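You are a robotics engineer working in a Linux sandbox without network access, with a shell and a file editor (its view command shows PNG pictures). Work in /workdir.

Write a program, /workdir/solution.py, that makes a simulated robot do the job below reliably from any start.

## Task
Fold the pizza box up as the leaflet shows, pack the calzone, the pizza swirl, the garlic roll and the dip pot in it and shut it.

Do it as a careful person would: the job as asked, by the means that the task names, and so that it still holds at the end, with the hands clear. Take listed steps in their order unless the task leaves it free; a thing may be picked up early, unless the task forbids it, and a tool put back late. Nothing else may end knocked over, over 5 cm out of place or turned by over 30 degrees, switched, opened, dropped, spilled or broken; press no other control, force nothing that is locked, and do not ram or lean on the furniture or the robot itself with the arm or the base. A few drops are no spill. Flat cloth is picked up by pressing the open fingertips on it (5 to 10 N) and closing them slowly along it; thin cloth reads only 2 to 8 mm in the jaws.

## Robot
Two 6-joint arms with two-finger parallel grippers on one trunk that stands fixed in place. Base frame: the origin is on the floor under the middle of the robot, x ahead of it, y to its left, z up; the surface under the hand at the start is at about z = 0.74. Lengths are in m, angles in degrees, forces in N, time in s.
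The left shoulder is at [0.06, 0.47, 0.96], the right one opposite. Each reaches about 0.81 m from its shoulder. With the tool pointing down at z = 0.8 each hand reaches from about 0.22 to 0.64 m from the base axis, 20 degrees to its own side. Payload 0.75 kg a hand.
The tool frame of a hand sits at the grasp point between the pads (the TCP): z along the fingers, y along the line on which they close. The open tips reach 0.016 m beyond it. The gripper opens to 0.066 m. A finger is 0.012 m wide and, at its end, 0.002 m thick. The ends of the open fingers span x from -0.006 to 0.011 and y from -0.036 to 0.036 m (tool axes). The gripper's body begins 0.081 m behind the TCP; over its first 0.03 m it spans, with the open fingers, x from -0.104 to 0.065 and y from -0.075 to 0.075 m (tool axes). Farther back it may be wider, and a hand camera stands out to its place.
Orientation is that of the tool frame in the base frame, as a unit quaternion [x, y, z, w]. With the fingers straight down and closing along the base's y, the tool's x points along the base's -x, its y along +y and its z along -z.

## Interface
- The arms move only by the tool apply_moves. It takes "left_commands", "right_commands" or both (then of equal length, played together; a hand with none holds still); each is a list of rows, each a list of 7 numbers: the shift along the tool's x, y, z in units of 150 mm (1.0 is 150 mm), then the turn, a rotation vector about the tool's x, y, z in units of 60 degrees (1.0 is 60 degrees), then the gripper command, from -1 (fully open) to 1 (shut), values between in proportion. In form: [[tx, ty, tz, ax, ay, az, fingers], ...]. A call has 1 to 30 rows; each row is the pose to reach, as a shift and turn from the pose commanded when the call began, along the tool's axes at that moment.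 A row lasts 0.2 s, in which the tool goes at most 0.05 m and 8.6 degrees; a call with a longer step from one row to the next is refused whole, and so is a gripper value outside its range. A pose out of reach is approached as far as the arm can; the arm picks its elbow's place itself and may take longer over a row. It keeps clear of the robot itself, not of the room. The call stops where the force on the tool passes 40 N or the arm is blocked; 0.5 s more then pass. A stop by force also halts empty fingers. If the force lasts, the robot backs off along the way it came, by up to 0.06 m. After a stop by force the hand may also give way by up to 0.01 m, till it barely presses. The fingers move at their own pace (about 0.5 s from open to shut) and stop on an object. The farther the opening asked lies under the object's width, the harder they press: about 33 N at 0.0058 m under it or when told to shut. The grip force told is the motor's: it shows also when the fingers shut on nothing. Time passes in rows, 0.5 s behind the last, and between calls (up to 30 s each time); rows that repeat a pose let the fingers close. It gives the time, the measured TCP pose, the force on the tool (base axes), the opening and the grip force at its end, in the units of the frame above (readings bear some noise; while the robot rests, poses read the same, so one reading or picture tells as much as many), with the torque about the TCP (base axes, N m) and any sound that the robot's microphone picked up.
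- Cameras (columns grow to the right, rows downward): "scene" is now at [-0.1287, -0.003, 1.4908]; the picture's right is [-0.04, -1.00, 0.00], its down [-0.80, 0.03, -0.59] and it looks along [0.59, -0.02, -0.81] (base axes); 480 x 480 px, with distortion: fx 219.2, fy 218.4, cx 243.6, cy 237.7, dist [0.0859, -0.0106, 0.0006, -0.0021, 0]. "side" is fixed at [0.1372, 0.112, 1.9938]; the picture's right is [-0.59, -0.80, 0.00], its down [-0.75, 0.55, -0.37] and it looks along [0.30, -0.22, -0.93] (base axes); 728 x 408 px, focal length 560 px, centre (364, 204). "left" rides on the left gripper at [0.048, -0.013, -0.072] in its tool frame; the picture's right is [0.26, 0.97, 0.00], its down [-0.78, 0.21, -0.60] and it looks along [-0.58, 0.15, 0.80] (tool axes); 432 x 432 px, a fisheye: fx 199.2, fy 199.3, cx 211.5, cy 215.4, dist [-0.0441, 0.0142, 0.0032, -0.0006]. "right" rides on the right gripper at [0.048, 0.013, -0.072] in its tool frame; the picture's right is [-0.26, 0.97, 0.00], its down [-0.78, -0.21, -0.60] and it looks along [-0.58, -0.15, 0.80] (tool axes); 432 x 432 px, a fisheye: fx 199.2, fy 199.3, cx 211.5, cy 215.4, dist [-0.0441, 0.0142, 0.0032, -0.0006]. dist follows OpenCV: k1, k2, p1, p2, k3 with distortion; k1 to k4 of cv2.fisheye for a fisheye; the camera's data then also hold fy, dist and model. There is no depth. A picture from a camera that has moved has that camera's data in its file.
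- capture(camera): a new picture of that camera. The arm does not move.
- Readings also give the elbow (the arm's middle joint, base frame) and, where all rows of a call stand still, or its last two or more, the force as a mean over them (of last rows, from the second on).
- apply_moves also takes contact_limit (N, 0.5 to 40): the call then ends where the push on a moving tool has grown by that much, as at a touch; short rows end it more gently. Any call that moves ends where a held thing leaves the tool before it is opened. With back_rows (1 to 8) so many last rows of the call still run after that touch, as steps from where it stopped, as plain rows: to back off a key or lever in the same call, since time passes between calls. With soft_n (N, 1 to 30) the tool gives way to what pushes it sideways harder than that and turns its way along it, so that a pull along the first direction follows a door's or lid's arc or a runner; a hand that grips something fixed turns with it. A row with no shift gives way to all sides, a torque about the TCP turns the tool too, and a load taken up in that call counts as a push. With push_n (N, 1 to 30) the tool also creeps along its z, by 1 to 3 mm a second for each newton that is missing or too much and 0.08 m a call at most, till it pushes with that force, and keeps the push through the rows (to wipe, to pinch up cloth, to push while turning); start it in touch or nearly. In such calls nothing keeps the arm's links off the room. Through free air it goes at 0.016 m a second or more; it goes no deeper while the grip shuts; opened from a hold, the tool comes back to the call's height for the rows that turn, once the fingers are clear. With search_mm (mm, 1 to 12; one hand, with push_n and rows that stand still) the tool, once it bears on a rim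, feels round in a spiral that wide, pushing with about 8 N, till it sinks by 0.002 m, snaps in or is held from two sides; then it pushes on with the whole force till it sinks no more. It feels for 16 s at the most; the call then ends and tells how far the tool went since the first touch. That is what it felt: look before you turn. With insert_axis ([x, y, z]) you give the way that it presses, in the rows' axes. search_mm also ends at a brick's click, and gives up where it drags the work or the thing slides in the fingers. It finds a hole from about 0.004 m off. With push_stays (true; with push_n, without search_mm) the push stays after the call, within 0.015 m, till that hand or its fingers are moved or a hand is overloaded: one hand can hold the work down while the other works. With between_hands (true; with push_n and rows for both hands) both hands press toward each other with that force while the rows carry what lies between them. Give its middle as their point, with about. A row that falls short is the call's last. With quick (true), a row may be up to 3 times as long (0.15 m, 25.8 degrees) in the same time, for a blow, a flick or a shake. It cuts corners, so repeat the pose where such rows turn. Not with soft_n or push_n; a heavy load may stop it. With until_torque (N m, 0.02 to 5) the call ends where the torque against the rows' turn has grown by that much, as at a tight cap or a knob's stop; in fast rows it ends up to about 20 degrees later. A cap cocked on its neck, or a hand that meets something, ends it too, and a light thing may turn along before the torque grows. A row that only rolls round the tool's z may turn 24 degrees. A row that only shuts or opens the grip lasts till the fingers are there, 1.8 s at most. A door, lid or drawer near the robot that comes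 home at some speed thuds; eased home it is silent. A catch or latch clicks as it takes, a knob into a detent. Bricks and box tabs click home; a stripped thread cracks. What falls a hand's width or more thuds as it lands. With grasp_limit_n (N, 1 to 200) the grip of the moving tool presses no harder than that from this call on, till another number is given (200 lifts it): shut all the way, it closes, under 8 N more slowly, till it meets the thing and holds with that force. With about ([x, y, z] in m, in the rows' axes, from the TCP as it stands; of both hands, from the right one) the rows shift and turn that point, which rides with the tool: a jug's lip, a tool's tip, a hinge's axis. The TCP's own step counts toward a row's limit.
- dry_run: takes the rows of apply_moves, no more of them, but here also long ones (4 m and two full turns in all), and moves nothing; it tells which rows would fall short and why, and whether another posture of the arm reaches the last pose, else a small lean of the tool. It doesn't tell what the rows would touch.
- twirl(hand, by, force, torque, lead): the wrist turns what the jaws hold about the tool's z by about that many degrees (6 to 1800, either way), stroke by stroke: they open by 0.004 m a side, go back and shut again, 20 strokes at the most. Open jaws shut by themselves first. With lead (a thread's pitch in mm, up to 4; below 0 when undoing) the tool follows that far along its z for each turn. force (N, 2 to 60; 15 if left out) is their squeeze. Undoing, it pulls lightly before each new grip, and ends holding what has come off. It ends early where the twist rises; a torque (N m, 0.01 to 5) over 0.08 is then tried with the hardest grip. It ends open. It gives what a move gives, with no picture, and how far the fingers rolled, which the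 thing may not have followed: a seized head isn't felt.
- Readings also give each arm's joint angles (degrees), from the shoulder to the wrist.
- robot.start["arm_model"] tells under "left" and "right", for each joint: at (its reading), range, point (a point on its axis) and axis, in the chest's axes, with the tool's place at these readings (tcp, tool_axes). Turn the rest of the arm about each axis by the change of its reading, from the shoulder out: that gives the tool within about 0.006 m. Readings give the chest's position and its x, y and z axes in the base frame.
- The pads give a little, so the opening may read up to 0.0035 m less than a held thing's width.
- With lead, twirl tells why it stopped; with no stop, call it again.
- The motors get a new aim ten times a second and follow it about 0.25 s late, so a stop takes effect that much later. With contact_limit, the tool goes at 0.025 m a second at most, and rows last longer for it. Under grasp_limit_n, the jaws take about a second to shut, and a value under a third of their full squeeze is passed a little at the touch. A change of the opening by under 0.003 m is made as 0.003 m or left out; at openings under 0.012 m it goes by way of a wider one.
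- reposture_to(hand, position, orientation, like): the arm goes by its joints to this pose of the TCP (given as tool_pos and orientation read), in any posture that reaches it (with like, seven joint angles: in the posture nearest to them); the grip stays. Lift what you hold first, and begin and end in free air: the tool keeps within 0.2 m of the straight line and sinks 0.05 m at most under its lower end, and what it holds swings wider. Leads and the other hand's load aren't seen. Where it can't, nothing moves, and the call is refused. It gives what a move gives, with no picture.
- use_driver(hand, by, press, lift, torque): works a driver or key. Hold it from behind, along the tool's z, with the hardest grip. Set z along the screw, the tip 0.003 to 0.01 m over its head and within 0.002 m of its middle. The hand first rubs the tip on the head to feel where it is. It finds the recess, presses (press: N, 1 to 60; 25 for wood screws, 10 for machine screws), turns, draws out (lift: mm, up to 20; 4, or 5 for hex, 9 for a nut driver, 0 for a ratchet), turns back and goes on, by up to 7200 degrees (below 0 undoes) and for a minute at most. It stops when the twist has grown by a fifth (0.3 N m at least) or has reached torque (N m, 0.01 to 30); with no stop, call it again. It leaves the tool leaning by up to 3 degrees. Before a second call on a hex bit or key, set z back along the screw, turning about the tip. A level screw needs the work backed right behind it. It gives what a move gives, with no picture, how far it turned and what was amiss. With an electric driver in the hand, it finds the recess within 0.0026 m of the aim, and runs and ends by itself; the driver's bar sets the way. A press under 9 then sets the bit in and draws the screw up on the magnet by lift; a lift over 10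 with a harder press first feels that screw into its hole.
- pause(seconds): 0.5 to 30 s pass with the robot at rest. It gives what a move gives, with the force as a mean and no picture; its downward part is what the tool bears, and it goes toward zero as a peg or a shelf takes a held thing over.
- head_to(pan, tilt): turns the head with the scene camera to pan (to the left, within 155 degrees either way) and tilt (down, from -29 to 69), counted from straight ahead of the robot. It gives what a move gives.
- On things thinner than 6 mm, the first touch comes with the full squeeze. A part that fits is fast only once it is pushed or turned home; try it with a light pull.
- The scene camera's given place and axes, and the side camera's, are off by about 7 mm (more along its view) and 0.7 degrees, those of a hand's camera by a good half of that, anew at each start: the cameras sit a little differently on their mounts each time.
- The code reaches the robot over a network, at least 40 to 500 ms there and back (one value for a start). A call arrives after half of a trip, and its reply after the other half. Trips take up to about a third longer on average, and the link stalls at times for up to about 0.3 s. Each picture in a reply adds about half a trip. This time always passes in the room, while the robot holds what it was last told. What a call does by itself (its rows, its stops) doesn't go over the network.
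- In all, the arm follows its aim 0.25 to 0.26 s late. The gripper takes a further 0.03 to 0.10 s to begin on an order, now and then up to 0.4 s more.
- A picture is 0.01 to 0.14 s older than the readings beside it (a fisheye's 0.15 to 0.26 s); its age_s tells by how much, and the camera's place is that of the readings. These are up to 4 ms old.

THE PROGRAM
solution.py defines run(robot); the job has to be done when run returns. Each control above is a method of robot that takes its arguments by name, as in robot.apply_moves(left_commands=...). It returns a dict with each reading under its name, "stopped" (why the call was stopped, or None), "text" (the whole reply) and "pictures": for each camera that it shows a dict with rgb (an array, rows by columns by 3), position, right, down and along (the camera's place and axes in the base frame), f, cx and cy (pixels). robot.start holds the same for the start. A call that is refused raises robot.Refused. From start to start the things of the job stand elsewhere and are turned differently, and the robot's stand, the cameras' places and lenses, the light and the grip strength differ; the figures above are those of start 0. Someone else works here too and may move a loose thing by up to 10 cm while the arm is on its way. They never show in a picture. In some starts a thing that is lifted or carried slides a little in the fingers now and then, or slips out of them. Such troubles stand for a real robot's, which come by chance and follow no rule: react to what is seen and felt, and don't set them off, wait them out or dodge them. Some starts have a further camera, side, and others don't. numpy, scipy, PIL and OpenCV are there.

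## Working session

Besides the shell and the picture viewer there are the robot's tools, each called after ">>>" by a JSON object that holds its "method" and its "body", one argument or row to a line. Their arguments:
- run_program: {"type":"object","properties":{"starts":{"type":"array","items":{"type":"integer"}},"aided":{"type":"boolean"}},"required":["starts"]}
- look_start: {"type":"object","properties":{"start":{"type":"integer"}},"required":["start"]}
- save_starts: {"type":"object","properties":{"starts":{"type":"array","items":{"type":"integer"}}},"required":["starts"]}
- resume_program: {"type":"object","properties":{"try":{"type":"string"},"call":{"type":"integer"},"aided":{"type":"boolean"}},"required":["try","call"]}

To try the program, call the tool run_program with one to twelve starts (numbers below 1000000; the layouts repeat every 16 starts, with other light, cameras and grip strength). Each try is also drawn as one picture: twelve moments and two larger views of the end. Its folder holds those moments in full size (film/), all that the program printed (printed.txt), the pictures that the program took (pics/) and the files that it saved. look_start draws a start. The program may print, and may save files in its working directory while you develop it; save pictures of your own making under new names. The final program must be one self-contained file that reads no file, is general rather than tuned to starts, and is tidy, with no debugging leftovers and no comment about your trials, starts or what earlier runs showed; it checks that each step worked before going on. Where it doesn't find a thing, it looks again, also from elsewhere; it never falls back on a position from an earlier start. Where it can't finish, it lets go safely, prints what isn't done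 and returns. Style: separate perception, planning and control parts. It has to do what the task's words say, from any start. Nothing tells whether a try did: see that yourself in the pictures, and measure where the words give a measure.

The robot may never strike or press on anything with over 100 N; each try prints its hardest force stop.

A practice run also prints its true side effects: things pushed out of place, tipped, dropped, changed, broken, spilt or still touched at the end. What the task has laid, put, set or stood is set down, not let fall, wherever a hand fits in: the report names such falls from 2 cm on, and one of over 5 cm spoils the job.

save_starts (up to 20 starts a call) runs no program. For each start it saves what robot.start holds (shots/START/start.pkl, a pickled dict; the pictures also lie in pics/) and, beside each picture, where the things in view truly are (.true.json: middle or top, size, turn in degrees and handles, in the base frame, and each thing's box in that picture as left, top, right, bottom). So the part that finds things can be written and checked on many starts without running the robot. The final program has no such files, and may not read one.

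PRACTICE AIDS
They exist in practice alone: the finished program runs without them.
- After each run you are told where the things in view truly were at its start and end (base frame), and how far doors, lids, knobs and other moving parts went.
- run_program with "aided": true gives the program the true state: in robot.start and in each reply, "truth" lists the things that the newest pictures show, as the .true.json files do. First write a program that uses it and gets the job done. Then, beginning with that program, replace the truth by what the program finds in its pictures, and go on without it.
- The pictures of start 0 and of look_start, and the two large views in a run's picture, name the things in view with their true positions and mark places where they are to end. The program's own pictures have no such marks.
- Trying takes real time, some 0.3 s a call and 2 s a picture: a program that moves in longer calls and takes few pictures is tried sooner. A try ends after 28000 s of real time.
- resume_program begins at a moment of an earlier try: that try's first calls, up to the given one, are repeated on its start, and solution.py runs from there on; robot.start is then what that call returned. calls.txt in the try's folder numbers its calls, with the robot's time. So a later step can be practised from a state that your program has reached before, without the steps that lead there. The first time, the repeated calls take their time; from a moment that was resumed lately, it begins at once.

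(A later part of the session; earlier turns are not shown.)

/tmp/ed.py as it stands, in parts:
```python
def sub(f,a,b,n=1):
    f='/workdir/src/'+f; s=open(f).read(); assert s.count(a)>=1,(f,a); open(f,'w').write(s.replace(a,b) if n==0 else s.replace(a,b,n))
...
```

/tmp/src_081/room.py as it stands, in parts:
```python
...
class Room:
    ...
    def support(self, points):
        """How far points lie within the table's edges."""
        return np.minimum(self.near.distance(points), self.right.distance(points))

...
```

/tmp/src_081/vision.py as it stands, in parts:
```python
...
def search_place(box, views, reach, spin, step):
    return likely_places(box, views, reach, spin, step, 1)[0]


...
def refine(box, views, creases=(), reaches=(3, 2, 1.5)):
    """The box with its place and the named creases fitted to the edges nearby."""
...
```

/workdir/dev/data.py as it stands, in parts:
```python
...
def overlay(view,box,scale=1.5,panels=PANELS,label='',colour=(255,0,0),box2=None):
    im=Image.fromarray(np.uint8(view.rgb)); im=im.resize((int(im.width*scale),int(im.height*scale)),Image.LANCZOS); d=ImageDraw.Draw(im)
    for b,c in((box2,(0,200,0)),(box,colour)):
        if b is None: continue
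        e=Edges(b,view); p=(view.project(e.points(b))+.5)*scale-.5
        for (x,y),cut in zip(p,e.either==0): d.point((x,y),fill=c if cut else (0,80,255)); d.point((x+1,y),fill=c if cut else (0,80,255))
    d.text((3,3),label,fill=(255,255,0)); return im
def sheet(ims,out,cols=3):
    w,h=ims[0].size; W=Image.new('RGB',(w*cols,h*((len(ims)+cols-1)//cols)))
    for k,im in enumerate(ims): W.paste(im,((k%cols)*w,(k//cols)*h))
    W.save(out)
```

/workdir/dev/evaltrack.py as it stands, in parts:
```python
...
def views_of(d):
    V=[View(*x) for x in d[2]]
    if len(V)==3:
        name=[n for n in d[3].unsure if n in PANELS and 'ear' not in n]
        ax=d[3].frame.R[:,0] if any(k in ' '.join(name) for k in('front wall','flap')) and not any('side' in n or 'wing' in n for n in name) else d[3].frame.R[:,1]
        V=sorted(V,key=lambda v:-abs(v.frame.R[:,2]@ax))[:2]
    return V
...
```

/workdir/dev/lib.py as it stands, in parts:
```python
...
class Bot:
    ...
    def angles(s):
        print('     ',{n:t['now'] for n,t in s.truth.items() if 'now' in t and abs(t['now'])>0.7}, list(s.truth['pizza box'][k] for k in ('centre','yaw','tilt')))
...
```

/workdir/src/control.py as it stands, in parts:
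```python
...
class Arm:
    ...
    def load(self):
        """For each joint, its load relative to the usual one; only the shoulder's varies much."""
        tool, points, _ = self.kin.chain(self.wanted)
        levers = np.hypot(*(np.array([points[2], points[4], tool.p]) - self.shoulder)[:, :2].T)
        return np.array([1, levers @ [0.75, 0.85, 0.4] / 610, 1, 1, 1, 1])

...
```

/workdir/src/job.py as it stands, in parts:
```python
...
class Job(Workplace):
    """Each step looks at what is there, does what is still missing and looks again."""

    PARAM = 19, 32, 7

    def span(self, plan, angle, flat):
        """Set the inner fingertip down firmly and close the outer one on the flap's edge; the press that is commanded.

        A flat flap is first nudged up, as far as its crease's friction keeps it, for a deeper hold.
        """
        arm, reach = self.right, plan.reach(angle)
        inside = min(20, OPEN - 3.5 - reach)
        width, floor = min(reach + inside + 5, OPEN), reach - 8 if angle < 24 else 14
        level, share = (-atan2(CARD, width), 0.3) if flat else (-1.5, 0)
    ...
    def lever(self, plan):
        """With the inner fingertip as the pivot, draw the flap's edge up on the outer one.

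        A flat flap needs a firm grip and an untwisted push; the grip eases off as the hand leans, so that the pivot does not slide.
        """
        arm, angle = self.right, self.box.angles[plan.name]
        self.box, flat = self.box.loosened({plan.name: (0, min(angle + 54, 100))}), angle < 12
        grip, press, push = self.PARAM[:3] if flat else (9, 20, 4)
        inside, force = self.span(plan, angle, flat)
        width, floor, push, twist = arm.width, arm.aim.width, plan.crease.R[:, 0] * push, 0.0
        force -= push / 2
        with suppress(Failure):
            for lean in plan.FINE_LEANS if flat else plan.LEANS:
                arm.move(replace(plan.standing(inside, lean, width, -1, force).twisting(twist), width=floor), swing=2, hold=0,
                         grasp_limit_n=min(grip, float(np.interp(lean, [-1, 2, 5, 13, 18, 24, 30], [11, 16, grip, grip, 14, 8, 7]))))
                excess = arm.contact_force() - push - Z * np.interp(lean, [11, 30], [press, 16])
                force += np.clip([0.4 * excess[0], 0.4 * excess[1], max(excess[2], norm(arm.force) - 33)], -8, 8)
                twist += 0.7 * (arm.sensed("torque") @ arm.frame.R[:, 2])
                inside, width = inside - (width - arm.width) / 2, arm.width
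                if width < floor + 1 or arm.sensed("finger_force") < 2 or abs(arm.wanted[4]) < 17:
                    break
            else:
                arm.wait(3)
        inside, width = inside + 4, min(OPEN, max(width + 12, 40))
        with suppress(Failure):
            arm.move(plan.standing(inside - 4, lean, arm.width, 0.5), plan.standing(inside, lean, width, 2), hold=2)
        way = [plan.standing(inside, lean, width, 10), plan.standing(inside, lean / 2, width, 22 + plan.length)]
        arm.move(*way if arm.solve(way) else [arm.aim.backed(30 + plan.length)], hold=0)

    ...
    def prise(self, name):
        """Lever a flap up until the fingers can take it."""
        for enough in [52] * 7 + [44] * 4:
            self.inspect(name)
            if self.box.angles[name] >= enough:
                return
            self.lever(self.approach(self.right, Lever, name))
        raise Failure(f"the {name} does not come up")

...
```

>>> {"method": "run_program", "body": {
  "starts": [4,13,14],
  "aided": true
}}

```text
start 4: the program ran to its end; ended at 402 s after 225 calls; force stops 1, the hardest at 40 N; side effects: none; picture: runs/082_start4/film.png
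truly, at the start (base frame, m): pizza box middle [0.343, -0.15, 0.741], turned 168.0 degrees; calzone middle [0.36, 0.154, 0.762], turned -87.0 degrees; pizza box inside top [0.342, -0.152, 0.743], turned 168.0 degrees; pizza swirl middle [0.44, 0.15, 0.76], turned -53.0 degrees; garlic roll middle [0.52, 0.145, 0.762], turned -93.0 degrees; dip pot middle [0.598, 0.141, 0.762], turned -83.0 degrees; cooling board middle [0.48, 0.147, 0.745], turned -93.0 degrees; pizza box inner wall middle [0.38, 0.021, 0.741], turned to 0.0 degrees (shut 90.0, open 0.0); folded class t-shirt middle [0.426, 0.373, 0.791], turned -90.0 degrees; pizza box wall top middle [0.374, -0.006, 0.741], turned to -0.0 degrees (shut 90.0, open 0.0); folded class t-shirt middle [0.428, 0.38, 0.771], turned -89.0 degrees; folded class t-shirt middle [0.416, 0.374, 0.75], turned -91.0 degrees; pizza box front wall middle [0.368, -0.032, 0.741], turned to -0.0 degrees (shut 90.0, open 0.0); pizza box right front ear middle [0.256, -0.006, 0.741], turned to -0.0 degrees (shut 90.0, open 0.0); pizza box right side middle [0.23, -0.126, 0.741], turned to 0.0 degrees (shut 90.0, open 0.0); pizza box left front ear middle [0.482, -0.055, 0.741], turned to -0.0 degrees (shut 90.0, open 0.0)
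truly, at the end (base frame, m): pizza box middle [0.415, -0.15, 0.742], turned 166.0 degrees; calzone middle [0.36, 0.154, 0.762], turned -87.0 degrees; pizza box inside top [0.414, -0.152, 0.743], turned 166.0 degrees; pizza swirl middle [0.44, 0.15, 0.76], turned -53.0 degrees; garlic roll middle [0.52, 0.145, 0.762], turned -93.0 degrees; dip pot middle [0.598, 0.141, 0.762], turned -83.0 degrees; pizza box lid flap middle [0.33, -0.485, 0.75], turned to 24.7 degrees (shut 90.0, open 0.0); folded class t-shirt middle [0.426, 0.373, 0.791], turned -90.0 degrees; folded class t-shirt middle [0.428, 0.38, 0.771], turned -89.0 degrees; pizza box lid middle [0.357, -0.379, 0.741], turned to 0.0 degrees (shut 90.0, open 0.0); folded class t-shirt middle [0.416, 0.374, 0.75], turned -91.0 degrees; pizza box left lid wing middle [0.459, -0.408, 0.744], turned to 7.4 degrees (shut 90.0, open 0.0); pizza box right lid wing middle [0.254, -0.357, 0.742], turned to 0.3 degrees (shut 90.0, open 0.0); pizza box back wall middle [0.385, -0.267, 0.742], turned to -0.0 degrees (shut 90.0, open 0.0); pizza box right back ear middle [0.274, -0.239, 0.749], turned to 0.2 degrees (shut 90.0, open 0.0); pizza box left back ear middle [0.496, -0.295, 0.749], turned to 0.1 degrees (shut 90.0, open 0.0)
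truly, parts that move: pizza box inner wall turns from 90 (shut) to 0 (open) degrees: 0 at the start, 0 to 0 on the way, 0 at the end; pizza box wall top turns from 90 (shut) to 0 (open) degrees: -0 at the start, -0 to -0 on the way, 0 at the end; pizza box front wall turns from 90 (shut) to 0 (open) degrees: -0 at the start, -0 to 0.2 on the way, 0 at the end; pizza box right front ear turns from 90 (shut) to 0 (open) degrees: -0 at the start, -0 to 0.1 on the way, 0.1 at the end; pizza box right side turns from 90 (shut) to 0 (open) degrees: 0 at the start, 0 to 39.3 on the way, 17.9 at the end; pizza box left front ear turns from 90 (shut) to 0 (open) degrees: -0 at the start, -0 to -0 on the way, 0 at the end; pizza box right back ear turns from 90 (shut) to 0 (open) degrees: 0 at the start, 0 to 0.3 on the way, 0.2 at the end; pizza box back wall turns from 90 (shut) to 0 (open) degrees: -0 at the start, -0.1 to 0.1 on the way, -0 at the end
fS 0.1 0>41>19 | nS 0.1 0>39>18 | fW 0.1 0>25>7 | FL 0.1 0>8>0 | FL 0.1 0>50>25 | 225 t402 END flap  | nS=18 FL=25 fW=7 fS=19 box 415 -150 742 yaw -14 tilt 0
wall 220

start 13: the program ran to its end; ended at 354 s after 214 calls; force stops 1, the hardest at 46 N; side effects: none; picture: runs/082_start13/film.png
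truly, at the start (base frame, m): pizza box middle [0.322, -0.173, 0.741], turned 175.0 degrees; calzone middle [0.228, 0.151, 0.762], turned -81.0 degrees; pizza box inside top [0.322, -0.175, 0.743], turned 175.0 degrees; pizza swirl middle [0.307, 0.155, 0.76], turned -47.0 degrees; garlic roll middle [0.387, 0.16, 0.762], turned -87.0 degrees; dip pot middle [0.465, 0.165, 0.762], turned -77.0 degrees; cooling board middle [0.347, 0.158, 0.745], turned -87.0 degrees; folded class t-shirt middle [0.376, 0.373, 0.791], turned -90.0 degrees; pizza box front wall middle [0.333, -0.053, 0.741], turned to -0.0 degrees (shut 90.0, open 0.0); pizza box wall top middle [0.336, -0.025, 0.741], turned to -0.0 degrees (shut 90.0, open 0.0); folded class t-shirt middle [0.378, 0.38, 0.771], turned -89.0 degrees; pizza box inner wall middle [0.338, 0.001, 0.741], turned to 0.0 degrees (shut 90.0, open 0.0); pizza box left side middle [0.437, -0.184, 0.741], turned to 0.0 degrees (shut 90.0, open 0.0); pizza box right side middle [0.207, -0.162, 0.741], turned to 0.0 degrees (shut 90.0, open 0.0); folded class t-shirt middle [0.366, 0.374, 0.75], turned -91.0 degrees; pizza box left front ear middle [0.448, -0.062, 0.741], turned to -0.0 degrees (shut 90.0, open 0.0)
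truly, at the end (base frame, m): pizza box middle [0.347, -0.12, 0.742], turned 177.0 degrees; calzone middle [0.228, 0.151, 0.762], turned -81.0 degrees; pizza box inside top [0.347, -0.122, 0.743], turned 177.0 degrees; pizza swirl middle [0.307, 0.155, 0.76], turned -47.0 degrees; garlic roll middle [0.387, 0.16, 0.762], turned -87.0 degrees; dip pot middle [0.465, 0.165, 0.762], turned -77.0 degrees; folded class t-shirt middle [0.376, 0.373, 0.791], turned -90.0 degrees; pizza box lid flap middle [0.332, -0.466, 0.75], turned to 24.1 degrees (shut 90.0, open 0.0); folded class t-shirt middle [0.378, 0.38, 0.771], turned -89.0 degrees; folded class t-shirt middle [0.366, 0.374, 0.75], turned -91.0 degrees; pizza box lid middle [0.337, -0.356, 0.741], turned to 0.0 degrees (shut 90.0, open 0.0); pizza box left lid wing middle [0.442, -0.365, 0.745], turned to 9.5 degrees (shut 90.0, open 0.0); pizza box right lid wing middle [0.231, -0.355, 0.742], turned to 0.4 degrees (shut 90.0, open 0.0); pizza box back wall middle [0.342, -0.241, 0.742], turned to -0.0 degrees (shut 90.0, open 0.0); pizza box right back ear middle [0.228, -0.235, 0.749], turned to 0.2 degrees (shut 90.0, open 0.0); pizza box left back ear middle [0.456, -0.246, 0.75], turned to 0.0 degrees (shut 90.0, open 0.0)
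truly, parts that move: pizza box front wall turns from 90 (shut) to 0 (open) degrees: -0 at the start, -0 to 0.3 on the way, 0 at the end; pizza box wall top turns from 90 (shut) to 0 (open) degrees: -0 at the start, -0 to -0 on the way, -0 at the end; pizza box inner wall turns from 90 (shut) to 0 (open) degrees: 0 at the start, 0 to 0 on the way, -0 at the end; pizza box left side turns from 90 (shut) to 0 (open) degrees: 0 at the start, 0 to 41.5 on the way, 20.1 at the end; pizza box right side turns from 90 (shut) to 0 (open) degrees: 0 at the start, 0 to 40.5 on the way, 18.4 at the end; pizza box left front ear turns from 90 (shut) to 0 (open) degrees: -0 at the start, -0 to 5.2 on the way, 0.7 at the end; pizza box right front ear turns from 90 (shut) to 0 (open) degrees: -0 at the start, -0 to 0.2 on the way, 0.1 at the end; pizza box lid flap turns from 90 (shut) to 0 (open) degrees: 0 at the start, 0 to 49 on the way, 24.1 at the end
fS 0.1 0>42>19 | nS 0.1 0>40>18 | fW 0.1 0>31>10 | FL 0.1 0>49>24 | 214 t354 END flap  | fS=20 nS=18 FL=24 fW=10 box 347 -120 742 yaw -3 tilt 0
wall 192

start 14: the program ran to its end; ended at 300 s after 202 calls; force stops 0; side effects: none; picture: runs/082_start14/film.png
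truly, at the start (base frame, m): pizza box middle [0.445, -0.104, 0.741], turned 144.0 degrees; calzone middle [0.39, 0.231, 0.762], turned -84.0 degrees; pizza box inside top [0.444, -0.105, 0.743], turned 144.0 degrees; pizza swirl middle [0.47, 0.231, 0.76], turned -50.0 degrees; garlic roll middle [0.55, 0.231, 0.762], turned -90.0 degrees; dip pot middle [0.628, 0.231, 0.762], turned -80.0 degrees; pizza box right side middle [0.351, -0.037, 0.741], turned to 0.0 degrees (shut 90.0, open 0.0); pizza box right back ear middle [0.282, -0.134, 0.741], turned to 0.0 degrees (shut 90.0, open 0.0); pizza box back wall middle [0.375, -0.202, 0.741], turned to -0.0 degrees (shut 90.0, open 0.0); pizza box right front ear middle [0.423, 0.063, 0.741], turned to -0.0 degrees (shut 90.0, open 0.0); pizza box right lid wing middle [0.22, -0.237, 0.741], turned to 0.0 degrees (shut 90.0, open 0.0); pizza box front wall middle [0.516, -0.006, 0.741], turned to -0.0 degrees (shut 90.0, open 0.0); pizza box lid middle [0.308, -0.296, 0.741], turned to -0.0 degrees (shut 90.0, open 0.0); pizza box left side middle [0.539, -0.171, 0.741], turned to 0.0 degrees (shut 90.0, open 0.0); pizza box left back ear middle [0.469, -0.269, 0.741], turned to 0.0 degrees (shut 90.0, open 0.0); pizza box wall top middle [0.532, 0.016, 0.741], turned to -0.0 degrees (shut 90.0, open 0.0)
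truly, at the end (base frame, m): pizza box middle [0.521, -0.102, 0.741], turned 143.0 degrees; calzone middle [0.39, 0.231, 0.762], turned -84.0 degrees; pizza box inside top [0.52, -0.103, 0.743], turned 143.0 degrees; pizza swirl middle [0.47, 0.231, 0.76], turned -50.0 degrees; garlic roll middle [0.55, 0.231, 0.762], turned -90.0 degrees; dip pot middle [0.628, 0.231, 0.762], turned -80.0 degrees; pizza box lid flap middle [0.314, -0.38, 0.745], turned to 10.9 degrees (shut 90.0, open 0.0); folded class t-shirt middle [0.526, 0.423, 0.791], turned -90.0 degrees; folded class t-shirt middle [0.528, 0.43, 0.771], turned -89.0 degrees; pizza box left lid wing middle [0.462, -0.356, 0.749], turned to 23.0 degrees (shut 90.0, open 0.0); folded class t-shirt middle [0.516, 0.424, 0.75], turned -91.0 degrees; pizza box lid middle [0.38, -0.291, 0.742], turned to -0.1 degrees (shut 90.0, open 0.0); pizza box right lid wing middle [0.293, -0.231, 0.742], turned to 0.0 degrees (shut 90.0, open 0.0); pizza box left back ear middle [0.542, -0.267, 0.746], turned to 0.0 degrees (shut 90.0, open 0.0); cooling board middle [0.51, 0.231, 0.745], turned -90.0 degrees; pizza box back wall middle [0.449, -0.198, 0.742], turned to 0.1 degrees (shut 90.0, open 0.0)
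truly, parts that move: pizza box right side turns from 90 (shut) to 0 (open) degrees: 0 at the start, 0 to 22.3 on the way, 4.7 at the end; pizza box right back ear turns from 90 (shut) to 0 (open) degrees: 0 at the start, 0 to 0.1 on the way, 0.1 at the end; pizza box back wall turns from 90 (shut) to 0 (open) degrees: -0 at the start, -0.1 to 0.2 on the way, 0.1 at the end; pizza box right front ear turns from 90 (shut) to 0 (open) degrees: -0 at the start, -0 to 0.2 on the way, 0.1 at the end; pizza box right lid wing turns from 90 (shut) to 0 (open) degrees: 0 at the start, 0 to 0 on the way, 0 at the end; pizza box front wall turns from 90 (shut) to 0 (open) degrees: -0 at the start, -0 to 0.2 on the way, 0.1 at the end; pizza box lid turns from 90 (shut) to 0 (open) degrees: -0 at the start, -0.4 to 0.1 on the way, -0.1 at the end; pizza box left side turns from 90 (shut) to 0 (open) degrees: 0 at the start, 0 to 29.4 on the way, 10.4 at the end
fS 0.1 0>29>10 | nS 0.1 0>22>5 | fW 0.1 0>47>23 | FL 0.1 0>31>11 | 202 t300 END flap  | nS=5 fS=10 FL=11 fW=23 box 521 -102 741 yaw -37 tilt 0
wall 171
```

```bash
cd /workdir; cat > /tmp/e3.py <<'EOF'
exec(open('/tmp/ed.py').read())
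sub('job.py','    PARAM = 19, 32, 7\n\n','')
sub('job.py','self.PARAM[:3] if flat','(19, 32, 7) if flat')
sub('job.py','for enough in [52] * 7 + [44] * 4:','for enough in [52] * 9 + [44] * 5:')
EOF
python /tmp/e3.py; cat src/vision.py src/box.py
```

```text
from box import *

# ---------------------------------------------------------------------------
# Perception: pictures, and the box's edges in them
# ---------------------------------------------------------------------------

SPACING, DOUBT = 5.0, 0.2


def stated_frame(picture):
    axes = Rotation.from_matrix(np.array([picture[key] for key in ("right", "down", "along")]).T).as_matrix()
    return Frame(axes, 1000 * np.array(picture["position"]))


def nudge(values):
    """A small correction from three shifts and three turns."""
    return Frame(turn(values[3:6]), values[:3])


class View:
    """A picture and its camera's frame: x to the right, y down, z along the line of sight."""

    def __init__(self, picture, frame):
        self.picture, self.frame = picture, frame
        self.rgb = np.asarray(picture["rgb"], np.float32)
        grey = self.rgb.mean(2)
        dark = cv2.morphologyEx(np.uint8(grey < 0.38 * np.percentile(grey, 92)), cv2.MORPH_OPEN, np.ones((5, 5)))
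        self.usable = 1.0 - cv2.dilate(dark, np.ones((7, 7)))
        self.shade = np.log(self.rgb @ np.float32([0, 0.35, 0.65]) + 20)
        self.slopes = {}

    def project(self, points, frame=None):
        frame, lens = frame or self.frame, self.picture
        x, y, z = np.moveaxis((points - frame.p) @ frame.R, -1, 0)
        k = list(lens.get("dist", [])) + [0] * 5
        if lens.get("model") == "fisheye":
            radius = np.hypot(x, y) + 1e-9
            angle = np.minimum(np.arctan2(radius, z), 1.7)
            a2 = angle * angle
            scale = angle * (1 + a2 * (k[0] + a2 * (k[1] + a2 * (k[2] + a2 * k[3])))) / radius
            x, y = x * scale, y * scale
        else:
            x, y = x / np.maximum(z, 1), y / np.maximum(z, 1)
            r2 = np.minimum(x * x + y * y, 4)
            scale = 1 + r2 * (k[0] + r2 * (k[1] + r2 * k[4]))
            x, y = (x * scale + 2 * k[2] * x * y + k[3] * (r2 + 2 * x * x),
                    y * scale + 2 * k[3] * x * y + k[2] * (r2 + 2 * y * y))
        return np.stack([lens["f"] * x + lens["cx"], lens.get("fy", lens["f"]) * y + lens["cy"]], -1)

    @staticmethod
    def at(image, pixels):
        """The image's values at a two-dimensional array of pixels; zero outside it."""
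        return cv2.remap(image.astype(np.float32, copy=False), pixels.astype(np.float32), None, cv2.INTER_LINEAR)

    def darkening(self, pixels, normals, blur):
        """How fast the picture darkens along the normals, and how fast it changes across them."""
        if blur not in self.slopes:
            smooth = cv2.GaussianBlur(self.shade, (0, 0), blur)
            self.slopes[blur] = np.dstack([g * self.usable * blur for g in np.gradient(smooth)[::-1]])
        slope = self.at(self.slopes[blur], pixels)
        return (-slope[..., 0] * normals[..., 0] - slope[..., 1] * normals[..., 1],
                np.abs(slope[..., 0] * normals[..., 1] - slope[..., 1] * normals[..., 0]))

    def from_above(self, xs, ys, height=0.0):
        """A level plane as seen in this picture, x along the rows: colours, and where they can be used."""
        pixels = self.project(np.stack(np.meshgrid(xs, ys, [TABLE + height], indexing="ij"), -1)[:, :, 0])
        return self.at(self.rgb, pixels), self.at(self.usable, pixels) > 0.99


def inside(outline, points):
    """Which of the points lie within a polygon."""
    a = np.asarray(outline, float)
    b = np.roll(a, -1, 0)
    x, y = points[..., :1], points[..., 1:2]
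    crossing = a[:, 0] + (y - a[:, 1]) * (b[:, 0] - a[:, 0]) / (b[:, 1] - a[:, 1] + 1e-12)
    return (((a[:, 1] > y) != (b[:, 1] > y)) & (x < crossing)).sum(-1) % 2 == 1


def outline_samples():
    """Points round every panel of the blank: its number, the point, the outward direction and the crease, if on one."""
    samples = []
    for number, (name, panel) in enumerate(PANELS.items()):
        joined = {other: other for other in PANELS if PANELS[other].parent == name}
        joined |= {panel.parent: name} if panel.parent else {}
        corners = np.array(panel.outline, float)
        for a, b in zip(corners, np.roll(corners, -1, 0)):
            count = int(norm(b - a) / SPACING)
            for point in np.linspace(a, b, 2 * count + 1)[1::2]:
                out = unit([b[1] - a[1], a[0] - b[0]])
                out = -out if inside(corners, point + 0.5 * out) else out
                crease = [c for other, c in joined.items() if inside(PANELS[other].outline, point + 0.5 * out)]
                samples.append((number, [*point, 0], [*out, 0], crease[0] if crease else ""))
    return [np.array(column) for column in zip(*samples)]


def placed(box, panels, flat):
    """Where points of the flat blank are now, each on the panel with the given number."""
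    frames = box.placements().values()
    R, p = np.array([frame.R for frame in frames]), np.array([frame.p for frame in frames])
    return np.einsum("nij,nj->ni", R[panels], flat) + p[panels]


class Edges:
    """The edges of a box's known panels that a camera can see.

    Their normals point to the side that should be darker: off a flat panel, into a raised one.
    `either` is the weight of the opposite contrast.
    """

    PANEL, POINT, OUT, CREASE = outline_samples()

    def __init__(self, box, view, without=()):
        frames, names = box.placements(), box.known()
        known = np.isin(list(PANELS), names)
        creases = [name for name in names[1:] if box.angles[name] > 50 and name not in without]
        chosen = known[self.PANEL] & np.isin(self.CREASE, [""] + creases)
        self.panel, self.flat, out, cut = self.PANEL[chosen], self.POINT[chosen], self.OUT[chosen], self.CREASE[chosen] == ""
        eyes = np.array([frame.inverse()(view.frame.p) for frame in frames.values()])
        raised = np.array([frame.R[2, 2] < 0.9 for frame in frames.values()])[self.panel]
        inner = eyes[self.panel, 2] > CARD / 2
        rim = raised & (cut | ~inner) & (((eyes[self.panel] - self.flat) * out).sum(1) > 0)
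        self.flat[:, 2] = CARD * (inner != rim)
        self.flat[inner & ~cut] -= CARD / 2 * out[inner & ~cut]
        self.either = 0.7 * (raised | ~cut)
        darker = np.where(rim[:, None], np.outer(2 * inner - 1, Z), out * (1 - 2 * raised[:, None]))
        points = self.points(box)
        pixels = view.project(points)
        along, inward = (view.project(self.points(box, way)) - pixels for way in (np.cross(out, Z), darker))
        self.scale = np.linalg.norm(along, axis=1)
        normals = along[:, ::-1] * [1, -1] / (self.scale[:, None] + 1e-9)
        self.normals = normals * np.where((normals * inward).sum(1, keepdims=True) < 0, -1, 1)
        seen = self.scale > 0.08
        for number in np.flatnonzero(known):
            frame, outline = frames[list(PANELS)[number]], list(PANELS.values())[number].outline
            start, ends = eyes[number] - Z * CARD / 2, (points - frame.p) @ frame.R - Z * CARD / 2
            behind = np.flatnonzero((start[2] * ends[:, 2] < 0) & (self.panel != number))
            share = start[2] / (start[2] - ends[behind, 2:])
            seen[behind] &= ~inside(outline, start + share * (ends[behind] - start))
        self.keep(seen)

    def keep(self, chosen):
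        for key in ("panel", "flat", "either", "normals", "scale"):
            setattr(self, key, getattr(self, key)[chosen])
        return self

    def points(self, box, offset=0.0):
        return placed(box, self.panel, self.flat + offset)

    def evidence(self, view, pixels, blur, spin=0.0):
        """How far the picture speaks for or against each edge at these pixels (one row per guess)."""
        along, across = view.darkening(pixels, self.normals @ turn(Z * spin)[:2, :2], blur)
        strength = np.maximum(np.maximum(along, -self.either * along) - across, 0)
        return strength / (strength + 0.03) - DOUBT * view.at(view.usable, pixels)

    def shares(self, pixels):
        """Edges that fall on the same line of the picture share its evidence."""
        i, j = cKDTree(pixels).query_pairs(7, output_type="ndarray").T
        apart, normals = pixels[j] - pixels[i], self.normals[i]
        across, along = (apart * normals).sum(1), apart[:, 0] * normals[:, 1] - apart[:, 1] * normals[:, 0]
        same = ((np.abs(across) < 2) & (np.abs(along) < SPACING / 2 * self.scale[i])
                & (np.abs((normals * self.normals[j]).sum(1)) > 0.9))
        return 1 / (1 + np.bincount(np.r_[i[same], j[same]], minlength=len(pixels)))

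    def match(self, view, pixels, reach):
        """Where each edge is found within `reach` pixels, and whether it is found at all."""
        offsets = np.arange(-reach - 0.5, reach + 0.6, 0.5)
        rows = pixels[None] + offsets[:, None, None] * self.normals
        along, across = view.darkening(rows, self.normals, 0.8)
        strength = np.maximum(along, -self.either * along)
        peaks = (strength[1:-1] >= strength[:-2]) & (strength[1:-1] > strength[2:]) & (strength > across)[1:-1]
        merit = peaks * np.minimum(strength[1:-1], 0.08) * np.exp(-(offsets[1:-1, None] / reach) ** 2)
        best, column = 1 + merit.argmax(0), np.arange(len(pixels))
        before, peak, after = (strength[best + i, column] for i in (-1, 0, 1))
        shift = offsets[best] + 0.25 * (before - after) / np.minimum(before - 2 * peak + after, -1e-9)
        found = (merit.max(0) > 0) & (peak > 0.012)
        return pixels + np.where(found, shift, 0)[:, None] * self.normals, found


def solve(residuals, start, spread, rounds=4, centre=None, softness=0.6):
    """Robust Gauss-Newton on pixel residuals, with a prior of the given spread about `centre`."""
    values, spread = np.array(start, float), np.asarray(spread, float)
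    centre = np.array(start if centre is None else centre, float)
    for _ in range(rounds):
        errors = residuals(values)
        J = np.stack([(residuals(values + step) - errors) * 1e3 for step in np.diag(spread) * 1e-3], 1)
        change = np.zeros(len(values))
        for _ in range(6):
            weights = 1 / (1 + ((errors + J @ change) / softness) ** 2)
            change = -np.linalg.solve(J.T @ (J * weights[:, None]) + np.eye(len(values)),
                                      J.T @ (weights * errors) + (values - centre) / spread)
        values = values + change * spread
    return values


def likely_places(box, views, reach, spin, step, count):
    """The box moved to where its edges fit best, within `reach` millimetres and `spin` degrees; the best first."""
    grid = np.arange(-reach, reach + step / 2, step)
    shifts = np.stack(np.meshgrid(grid, grid, [0]), -1).reshape(-1, 1, 3)
    turns = np.linspace(-spin, spin, 1 + 2 * math.ceil(spin / step * 2.5))
    scores, pivot = np.zeros((len(turns), len(shifts))), None
    for view in views:
        edges = Edges(box, view)
        if len(edges.panel):
            edges.keep(slice(None, None, 1 + len(edges.panel) // 300))
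            points, blur = edges.points(box), max(1.0, round(0.7 * step * np.median(edges.scale)))
            pivot = np.average(points, 0, edges.scale ** 2) if pivot is None else pivot
            for i, angle in enumerate(turns):
                pixels = view.project(Frame.about(pivot, Z * angle)(points) + shifts)
                scores[i] += edges.evidence(view, pixels, blur, angle).sum(1)
    if pivot is None:
        return [box]
    cube = scores.reshape(len(turns), len(grid), -1)
    peaks = np.flatnonzero(cube == maximum_filter(cube, 3))
    return [replace(box, frame=(Frame.about(pivot, Z * turns[i]) @ box.frame).shifted(shifts[j, 0]))
            for i, j in zip(*np.unravel_index(peaks[np.argsort(-scores.flat[peaks])[:count]], scores.shape))]


def search_place(box, views, reach, spin, step):
    return likely_places(box, views, reach, spin, step, 1)[0]


def merit(box, views, without=()):
    """How well a box explains the pictures, leaving out the lines of some creases."""
    total = 0.0
    for view in views:
        edges = Edges(box, view, without)
        if len(edges.panel):
            pixels = view.project(edges.points(box))
            total += edges.evidence(view, pixels[None], 1.0)[0] @ edges.shares(pixels)
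    return total


def refine(box, views, creases=(), reaches=(3, 2, 1.5)):
    """The box with its place and the named creases fitted to the edges nearby."""
    def changed(values):
        guess = box.folded(**{name: box.angle(name) + value for name, value in zip(creases, values[3:])})
        return replace(guess, frame=box.frame @ Frame(turn(Z * values[2]), [*values[:2], 0]))

    def residuals(values):
        guess = changed(values)
        return np.concatenate([((view.project(edges.points(guess)) - found) * edges.normals).sum(1)
                               for view, edges, found in matches])

    values = np.zeros(3 + len(creases))
    for reach in reaches:
        matches = [(view, *matched(changed(values), view, reach)) for view in views]
        values = solve(residuals, values, [10, 10, 3] + [2] * len(creases), 2, 0 * values, reach / 3)
    return changed(values)


def matched(box, view, reach):
    """The box's edges that are found in a view, and the pixels where they are."""
    edges = Edges(box, view)
    if not len(edges.panel):
        return edges, np.zeros((0, 2))
    pixels, found = edges.match(view, view.project(edges.points(box)), reach)
    return edges.keep(found), pixels[found]


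def support(box, views):
    """How many points of the box's edges are in sight, and the share of them that the pictures confirm."""
    hits = [np.zeros(0, bool)]
    for view in views:
        edges = Edges(box, view)
        if len(edges.panel):
            pixels = view.project(edges.points(box))
            hits.append(edges.match(view, pixels, 1.5)[1][view.at(view.usable, pixels[None])[0] > 0.99])
    hits = np.concatenate(hits)
    return len(hits), hits.sum() / max(len(hits), 1)


def find_blank(view):
    """The flat blank, wherever it lies in front of the robot."""
    guesses = [search_place(Box(Frame(turn(Z * yaw), [380, -170, TABLE])), [view], 220, 15, 10) for yaw in (-30, 0, 30)]
    fits = [refine(search_place(guess, [view], 12, 4, 3), [view], reaches=(2.5, 1.5)) for guess in guesses]
    return max(fits, key=lambda box: np.prod(support(box, [view])))


def likely_folds(box, views, name, without):
    """The box with one unsure crease at each angle that fits better than its neighbours, and how well."""
    guesses = [box.folded(**{name: angle}) for angle in np.arange(box.unsure[name][0], box.unsure[name][1] + 1, 3)]
    merits = [merit(guess, views, without) - 0.03 * abs(guess.angle(name) - box.angle(name)) for guess in guesses]
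    return [(value, guess) for value, top, guess in zip(merits, maximum_filter(merits, 3), guesses) if value == top]


def track(box, views, wide=False):
    """The box as the pictures show it, with its unsure creases settled, or None."""
    places = [box] + likely_places(box, views, *((120, 24, 8) if wide else (32, 6, 4)), 4)
    places = [refine(search_place(place, views, 6, 2, 1.5), views) for place in places]
    guesses = [max(places, key=lambda place: merit(place, views) - 0.1 * norm(place.place - box.place))]
    without = [part for name in box.unsure for part in (CURL if name == "curl" else [name])]
    for name in sorted(box.unsure, key=lambda name: list(PANELS).index(CURL[0] if name == "curl" else name)):
        folds = [fold for guess in guesses for fold in likely_folds(guess, views, name, without)]
        guesses = [guess for _, guess in sorted(folds, key=lambda fold: -fold[0])[:3]]
    best = max((refine(guess, views, list(box.unsure), (2, 1.5)) for guess in guesses), key=lambda fit: merit(fit, views, without))
    count, share = support(best, views)
    return best if count > 50 and share > 0.62 else None
from geometry import *

# ---------------------------------------------------------------------------
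# The box. Its frame has its origin on the table under the middle of the base,
# x towards the far side wall and y towards the front wall.
# ---------------------------------------------------------------------------

CARD = 3.0
CURL = ("wall top", "inner wall")
SIDES = ("far side", "near side")
EARS = ("near back ear", "far back ear", "near front ear", "far front ear")


def mirrored(outline):
    return [(-x, y) for x, y in outline][::-1]


def symmetric(half):
    return half + mirrored(half)


@dataclass
class Panel:
    """A panel of the flat blank: where it hinges, which way and how far it extends, its outline."""

    parent: str | None
    hinge: tuple
    outward: tuple
    length: float
    outline: list


def blank_panels():
    side = [(91.5, -93), (139.6, -93), (139.6, 93), (91.5, 93)]
    front_ear = [(94.3, 93), (138.2, 93), (138.2, 133), (128, 152), (94.3, 152)]
    back_ear = [(94.3, -147), (128, -147), (138.2, -129), (138.2, -93), (94.3, -93)]
    wing = [(86.2, -321), (126, -306), (126, -193), (120, -178), (112, -166), (103, -156.5), (94, -151), (86.2, -149)]
    inner = [(87.5, 151.3), (87, 198.5), (67, 198.5), (66, 201.2), (35, 201.2), (34, 198.5)]
    panels = {
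        "base": Panel(None, (0, 0), (1, 0), 0, symmetric([(91.5, -96.5), (91.5, 96.5)])),
        "front wall": Panel("base", (0, 96.5), (0, 1), 48.2, symmetric([(92.5, 96.5), (92.5, 144.7)])),
        "wall top": Panel("front wall", (0, 144.7), (0, 1), 6.6, symmetric([(89, 144.7), (89, 151.3)])),
        "inner wall": Panel("wall top", (0, 151.3), (0, 1), 47.2, symmetric(inner)),
        "back wall": Panel("base", (0, -96.5), (0, -1), 47.5, symmetric([(91.5, -144), (91.5, -96.5)])),
        "lid": Panel("back wall", (0, -144), (0, -1), 184, symmetric([(86.2, -328), (86.2, -144)])),
        "flap": Panel("lid", (0, -328), (0, -1), 39, symmetric([(69, -367), (81, -328)])),
    }
    for end, s, shape in (("far", 1, list), ("near", -1, mirrored)):
        panels[f"{end} side"] = Panel("base", (s * 91.5, 0), (s, 0), 48.1, shape(side))
        panels[f"{end} front ear"] = Panel(f"{end} side", (s * 116, 93), (0, 1), 59, shape(front_ear))
        panels[f"{end} back ear"] = Panel(f"{end} side", (s * 116, -93), (0, -1), 54, shape(back_ear))
        panels[f"{end} wing"] = Panel("lid", (s * 86.2, -250), (s, 0), 39.8, shape(wing))
    return panels


PANELS = blank_panels()


@dataclass
class Box:
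    """Where the box is and how far each crease is folded; `unsure` holds the span of each angle that has to be seen again."""

    frame: Frame
    angles: dict = field(default_factory=lambda: {name: 0.0 for name in PANELS if name != "base"})
    unsure: dict = field(default_factory=dict)

    def placements(self):
        """For each panel, the frame that carries points of the flat blank to their present places."""
        frames = {"base": self.frame}
        for name, panel in PANELS.items():
            if panel.parent:
                axis = np.array([panel.outward[1], -panel.outward[0], 0.0])
                frames[name] = frames[panel.parent] @ Frame.about(np.array([*panel.hinge, CARD / 2]), axis * self.angles[name])
        return frames

    def crease(self, name):
        """Frame in the middle of a crease: x along the unfolded panel, z off its parent's inner face."""
        panel = PANELS[name]
        outward = np.array([*panel.outward, 0.0])
        local = Frame(np.c_[outward, np.cross(Z, outward), Z], [*panel.hinge, CARD / 2])
        return self.placements()[panel.parent] @ local

    def folded(self, **angles):
        """The box with these angles known; the curl is that of the wall top and the inner wall alike."""
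        angles = {name.replace("_", " "): angle for name, angle in angles.items()}
        angles |= dict.fromkeys(CURL, angles.pop("curl")) if "curl" in angles else {}
        settled = set(angles) | ({"curl"} if CURL[0] in angles else set())
        return Box(self.frame, self.angles | angles, {name: span for name, span in self.unsure.items() if name not in settled})

    def loosened(self, spans):
        return replace(self, unsure=self.unsure | spans)

    def angle(self, name):
        return np.mean([self.angles[part] for part in CURL]) if name == "curl" else self.angles[name]

    def known(self):
        """The panels that hang on no unsure crease."""
        names = ["base"]
        for name, panel in PANELS.items():
            if panel.parent in names and ("curl" if name in CURL else name) not in self.unsure:
                names.append(name)
        return names

    @property
    def yaw(self):
        return self.frame.yaw

    @property
    def place(self):
        return np.array([*self.frame.p[:2], self.yaw])

    def at(self, place):
        return replace(self, frame=Frame(turn(Z * place[2]), [*place[:2], TABLE]))
```

```bash
cd /workdir; cat dev/evaltrack.py dev/showtrack.py dev/data.py; tail -30 runs/071_start2/detail.txt | cut -c1-260
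```

```text
import os; os.environ['OMP_NUM_THREADS']=os.environ['OPENBLAS_NUM_THREADS']='1'
import sys; sys.path.insert(0,'/workdir/dev')
from data import *
from multiprocessing import Pool
cv2.setNumThreads(1)
def views_of(d):
    V=[View(*x) for x in d[2]]
    if len(V)==3:
        name=[n for n in d[3].unsure if n in PANELS and 'ear' not in n]
        ax=d[3].frame.R[:,0] if any(k in ' '.join(name) for k in('front wall','flap')) and not any('side' in n or 'wing' in n for n in name) else d[3].frame.R[:,1]
        V=sorted(V,key=lambda v:-abs(v.frame.R[:,2]@ax))[:2]
    return V
def one(x):
    run,d=x; call,prior,t=d[1],d[3],d[4]; V=views_of(d); t0=time.time()
    b=track(prior,V); dt=time.time()-t0
    if b is None: return run,call,None,dt
    foot=t.frame.inverse()(V[0].frame.p); foot=np.array([np.clip(foot[0],-90,90),np.clip(foot[1],-330,100),0])
    e=b.frame(foot)-t.frame(foot); cr=list(prior.unsure)
    tt=replace(prior,frame=t.frame,angles={**prior.angles,**{n:t.angles[n] for k in cr for n in(CURL if k=='curl' else[k])}},unsure={})
    return run,call,dict(box=b,true=tt,e=e[:2],yaw=b.yaw-t.yaw,ang={n:(b.angle(n),t.angle(n)) for n in cr},sup=support(b,V),m=merit(b,V,cr+list(CURL)*("curl" in cr)),mt=merit(refine(tt,V,cr,(3,2,1.5)),V,cr+list(CURL)*("curl" in cr)),n=len(V)),dt
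def report(out):
    A={}; nb=0
    for run in sorted({o[0] for o in out}):
        O=[o for o in out if o[0]==run]; E=np.array([[*r['e'],r['yaw'],r['sup'][1],r['sup'][0]] for _,_,r,_ in O if r]); med=np.median(E,0)
        print(run,len(O),'med',med.round(2).tolist(),'p90',np.percentile(np.abs(E-med)[:,:3],90,0).round(1).tolist(),'share min %.2f count min %d'%(E[:,3].min(),E[:,4].min()))
        for _,call,r,dt in O:
            if r is None: print('  ',call,'None'); continue
            for n,(a,t) in r['ang'].items(): A.setdefault(n.split()[-1],[]).append(a-t)
            off={n:v for n,v in r['ang'].items() if abs(v[0]-v[1])>(12 if n=='curl' or 'ear' in n else 6)}
            if norm(r['e']-med[:2])>4.5 or abs(r['yaw']-med[2])>1.5 or off:
                nb+=1
                if nb<40: print('  ',call,r['n'],r['e'],'yaw %.1f'%r['yaw'],' '.join('%s %.0f/%.0f'%(n,*v) for n,v in off.items()),'sup %d %.2f'%r['sup'],'m %.0f/%.0f'%(r['m'],r['mt']))
    print(len(out),"bad",nb,{n:np.percentile(v,[5,50,95]).round().astype(int).tolist() for n,v in A.items()},'t %.1f'%np.mean([o[3] for o in out]))
if __name__=='__main__':
    runs=[r.split('/')[-1] for a in sys.argv[1:] for r in sorted(glob.glob('/workdir/runs/'+a+'*'))]; X=[(r,d) for r in runs for d in load(r,'look')]
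    with Pool(2) as p: out=p.map(one,X,1)
    pickle.dump(out,open('/tmp/track.pkl','wb')); report(out)
import sys; sys.path.insert(0,'/workdir/dev')
from evaltrack import *
out={(r,c):x for r,c,x,_ in pickle.load(open('/tmp/track.pkl','rb'))}; ims=[]
for a in sys.argv[1:]:
    r,c=a.split(':'); r=glob.glob('/workdir/runs/'+r.replace('_','_start'))[0].split('/')[-1]; d=[d for d in load(r,'look') if d[1]==int(c)][0]; x=out.get((r,int(c)))
    for v in views_of(d): ims.append(overlay(v,x['box'] if x else d[3],1.25,label=a,box2=x['true'] if x else d[4]))
sheet(ims,'/tmp/m.png',min(3,len(ims)) if len(ims)!=4 else 2)
import sys,pickle,glob; sys.path.insert(0,'/workdir/src')
from devjob import *
from PIL import Image, ImageDraw
def load(run,kind=None):
    out=[]
    with open(f'/workdir/runs/{run}/data.pkl','rb') as f:
        while True:
            try: out.append(pickle.load(f))
            except EOFError: break
    return [d for d in out if kind in(None,d[0])]
def overlay(view,box,scale=1.5,panels=PANELS,label='',colour=(255,0,0),box2=None):
    im=Image.fromarray(np.uint8(view.rgb)); im=im.resize((int(im.width*scale),int(im.height*scale)),Image.LANCZOS); d=ImageDraw.Draw(im)
    for b,c in((box2,(0,200,0)),(box,colour)):
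        if b is None: continue
        e=Edges(b,view); p=(view.project(e.points(b))+.5)*scale-.5
        for (x,y),cut in zip(p,e.either==0): d.point((x,y),fill=c if cut else (0,80,255)); d.point((x+1,y),fill=c if cut else (0,80,255))
    d.text((3,3),label,fill=(255,255,0)); return im
def sheet(ims,out,cols=3):
    w,h=ims[0].size; W=Image.new('RGB',(w*cols,h*((len(ims)+cols-1)//cols)))
    for k,im in enumerate(ims): W.paste(im,((k%cols)*w,(k//cols)*h))
    W.save(out)
991 t1906 nFE=90 FW=90 WT=81 IW=98 nS=90 fFE=90 fS=90 nBE=90 BW=41 nW=89 LID=14 FL=73 fW=90 fBE=90 box 345 -80 741 yaw 4 tilt 0
991 t1906 done pack the calzone
994 t1910 look 1 at [345.  -80.    3.5] moved [ 3.5 -1.1 -0.5] err [-3.5  1.1  0.4] 
996 t1911 foods cal [293. -56. 742.] e8
999 t1916 foods piz [343. 124. 750.] e2 gar [418. 123. 750.] e7
1020 t1948 look 1 at [345.  -80.    3.5] moved [ 3.5 -1.1 -0.4] err [-3.5  1.1  0.5] 
1022 t1950 foods piz [373. -40. 742.] e4 cal [293. -59. 742.] e7
1022 t1950 nFE=90 FW=90 WT=81 IW=98 nS=90 fFE=90 fS=90 nBE=90 BW=41 nW=89 LID=14 FL=73 fW=90 fBE=90 box 345 -80 741 yaw 4 tilt 0
1022 t1950 done pack the pizza swirl
1025 t1953 look 1 at [345.  -80.    3.5] moved [ 3.5 -1.1 -0.5] err [-3.4  1.1  0.4] 
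1027 t1955 foods piz [373. -40. 742.] e4 cal [293. -59. 742.] e7
1030 t1960 foods dip [502. 119. 750.] e1 gar [425. 120. 750.] e1
1051 t1993 look 1 at [345.  -80.    3.5] moved [ 3.4 -1.1 -0.4] err [-3.3  1.   0.4] 
1053 t1994 foods piz [373. -40. 742.] e4 gar [ 374. -104.  742.] e4 cal [293. -59. 742.] e7
1053 t1994 nFE=90 FW=90 WT=81 IW=98 nS=90 fFE=90 fS=90 nBE=90 BW=41 nW=89 LID=14 FL=73 fW=90 fBE=90 box 345 -80 741 yaw 4 tilt 0
1053 t1994 done pack the garlic roll
1056 t1998 look 1 at [345.  -80.    3.5] moved [ 3.3 -1.  -0.4] err [-3.4  1.   0.4] 
1058 t1999 foods piz [372. -41. 742.] e5 gar [ 375. -103.  742.] e3 cal [293. -56. 742.] e7
1061 t2004 foods dip [501. 118. 750.] e2
1082 t2036 look 1 at [342.  -81.    3.8] moved [ 0.4 -2.  -0.2] err [-3.2  0.9  0.2] 
1084 t2038 foods gar [ 375. -104.  742.] e2 piz [370. -43. 742.] e5 cal [290. -58. 742.] e8 dip [ 313. -133.  742.] e4
1084 t2038 nFE=90 FW=90 WT=81 IW=98 nS=89 fFE=90 fS=90 nBE=90 BW=41 nW=89 LID=14 FL=73 fW=90 fBE=90 box 342 -81 741 yaw 4 tilt 0
1084 t2038 done pack the dip pot
1087 t2045 look 1 at [342.  -81.    3.8] moved [ 3.2 -0.9 -0.2] err [-6.8  1.7  1.3] 
1110 t2085 FAIL shut the lid the box is not where it was ['shut', 'look', 'look'] nFE=90 FW=90 WT=81 IW=98 nS=89 fFE=90 fS=89 nBE=90 BW=48 nW=89 LID=38 FL=73 fW=90 fBE=90 box 343 -80 741 yaw 4 tilt 0
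1113 t2090 look 1 at [343.  -80.    3.8] moved [ 6.8 -1.1 -0.2] err [-6.8  1.4  0.3] 
1131 t2118 look 1 at [343.  -79.    4.1] moved [ 6.8 -0.4  0. ] err [-8.6  8.2  0.2] LID 69(-2) FL 73(+10) 
1175 t2180 FAIL shut the lid the box is not where it was ['shut', 'look', 'look'] nFE=90 FW=90 WT=81 IW=98 nS=90 fFE=90 fS=89 nBE=90 BW=87 nW=89 LID=93 FL=87 fW=90 fBE=90 box 342 -71 741 yaw 4 tilt 0
1178 t2186 look 1 at [342. -71.   4.] moved [ 3.6  4.1 -0.2] err [-3.   1.6  0.5] 
1203 t2228 FAIL shut the lid the box is not where it was ['shut', 'look', 'look'] nFE=90 FW=90 WT=82 IW=98 nS=90 fFE=90 fS=90 nBE=90 BW=88 nW=89 LID=94 FL=86 fW=90 fBE=89 box 342 -71 741 yaw 4 tilt 0
```

```bash
cd /workdir; cat > /tmp/s1.py <<'EOF'
import sys; sys.path.insert(0,'/workdir/dev')
from evaltrack import *
ims=[]
for a in sys.argv[1:]:
    r,c=a.split(':'); r=glob.glob('/workdir/runs/'+r.replace('_','_start'))[0].split('/')[-1]
    ds=[d for d in load(r,'look') if d[1]<=int(c)]; d=ds[-1]
    V=views_of(d); prior,t=d[3],d[4]
    tt=replace(prior,frame=t.frame,angles=t.angles,unsure={})
    f=refine(search_place(tt,V,12,3,2),V,list(prior.unsure))
    print(a,d[1],'unsure',prior.unsure,'prior-true',prior.place-t.place,{k:(round(prior.angles[k]),round(t.angles[k])) for k in t.angles if abs(prior.angles[k]-t.angles[k])>3},'fit-true',f.place-t.place,support(f,V))
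    for v in V: ims.append(overlay(v,f,1.25,label=a))
sheet(ims,'/tmp/m.png',min(3,len(ims)) if len(ims)!=4 else 2)
EOF
grep FAIL runs/071_start{0,5}/detail.txt | cut -c1-250; python /tmp/s1.py 071_2:1110 071_2:1175 071_2:1131 071_5:1305 071_5:1332 071_0:1045
```

```text
runs/071_start0/detail.txt:1045 t2308 FAIL raise the lid the box is not where it was ['lift_lid', 'approach', 'look'] nS=89 nBE=86 nFE=90 FW=90 WT=81 fS=91 IW=98 fBE=85 fFE=90 nW=89 FL=73 fW=91 box 398 -131 742 yaw 30 tilt 0
runs/071_start5/detail.txt:1305 t2512 FAIL shut the lid the box is not where it was ['shut', 'look', 'look'] nS=89 nFE=90 FW=90 WT=81 IW=98 nBE=89 BW=87 fS=90 FL=87 nW=90 LID=92 fW=90 fBE=90 fFE=90 box 344 -84 741 yaw 7 tilt 0
runs/071_start5/detail.txt:1332 t2561 FAIL shut the lid the box is not where it was ['shut', 'look', 'look'] nS=90 nFE=90 FW=90 WT=82 IW=97 nBE=91 BW=88 fS=90 FL=87 nW=90 LID=92 fW=90 fBE=91 fFE=90 box 344 -83 741 yaw 7 tilt 0
runs/071_start5/detail.txt:1360 t2612 FAIL shut the lid the box is not where it was ['shut', 'look', 'look'] nS=90 nFE=90 FW=90 WT=82 IW=97 nBE=90 BW=87 fS=90 FL=87 nW=90 LID=92 fW=90 fBE=91 fFE=90 box 344 -82 741 yaw 7 tilt 0
071_2:1110 1103 unsure {'lid': (55, 79), 'flap': (53, 98)} prior-true [-7.8  1.7  1.1] {} fit-true [-4.4  2.1 -0.1] (235, np.float64(0.8297872340425532))
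071_2:1175 1168 unsure {'lid': (50, 98)} prior-true [-7.6  0.2  0.3] {} fit-true [-3.4  2.1  0.2] (320, np.float64(0.778125))
071_2:1131 1131 unsure {'lid': (55, 79), 'flap': (53, 98)} prior-true [-6.8  0.4 -0. ] {'near back ear': (90, 95)} fit-true [-3.8  1.5  0.5] (234, np.float64(0.8632478632478633))
071_5:1305 1298 unsure {'lid': (50, 98)} prior-true [-0.7  2.8  0.5] {'near wing': (87, 90)} fit-true [3.4 4.6 1. ] (299, np.float64(0.7892976588628763))
071_5:1332 1325 unsure {'lid': (55, 79), 'flap': (53, 98)} prior-true [4.3 4.3 0.6] {'lid': (67, 92), 'near wing': (87, 90)} fit-true [3.8 0.6 0.6] (274, np.float64(0.6897810218978102))
071_0:1045 1038 unsure {} prior-true [-1.4 -1.5 -0.3] {'flap': (80, 73)} fit-true [  7.1 -12.6  -0.3] (267, np.float64(0.5880149812734082))
```

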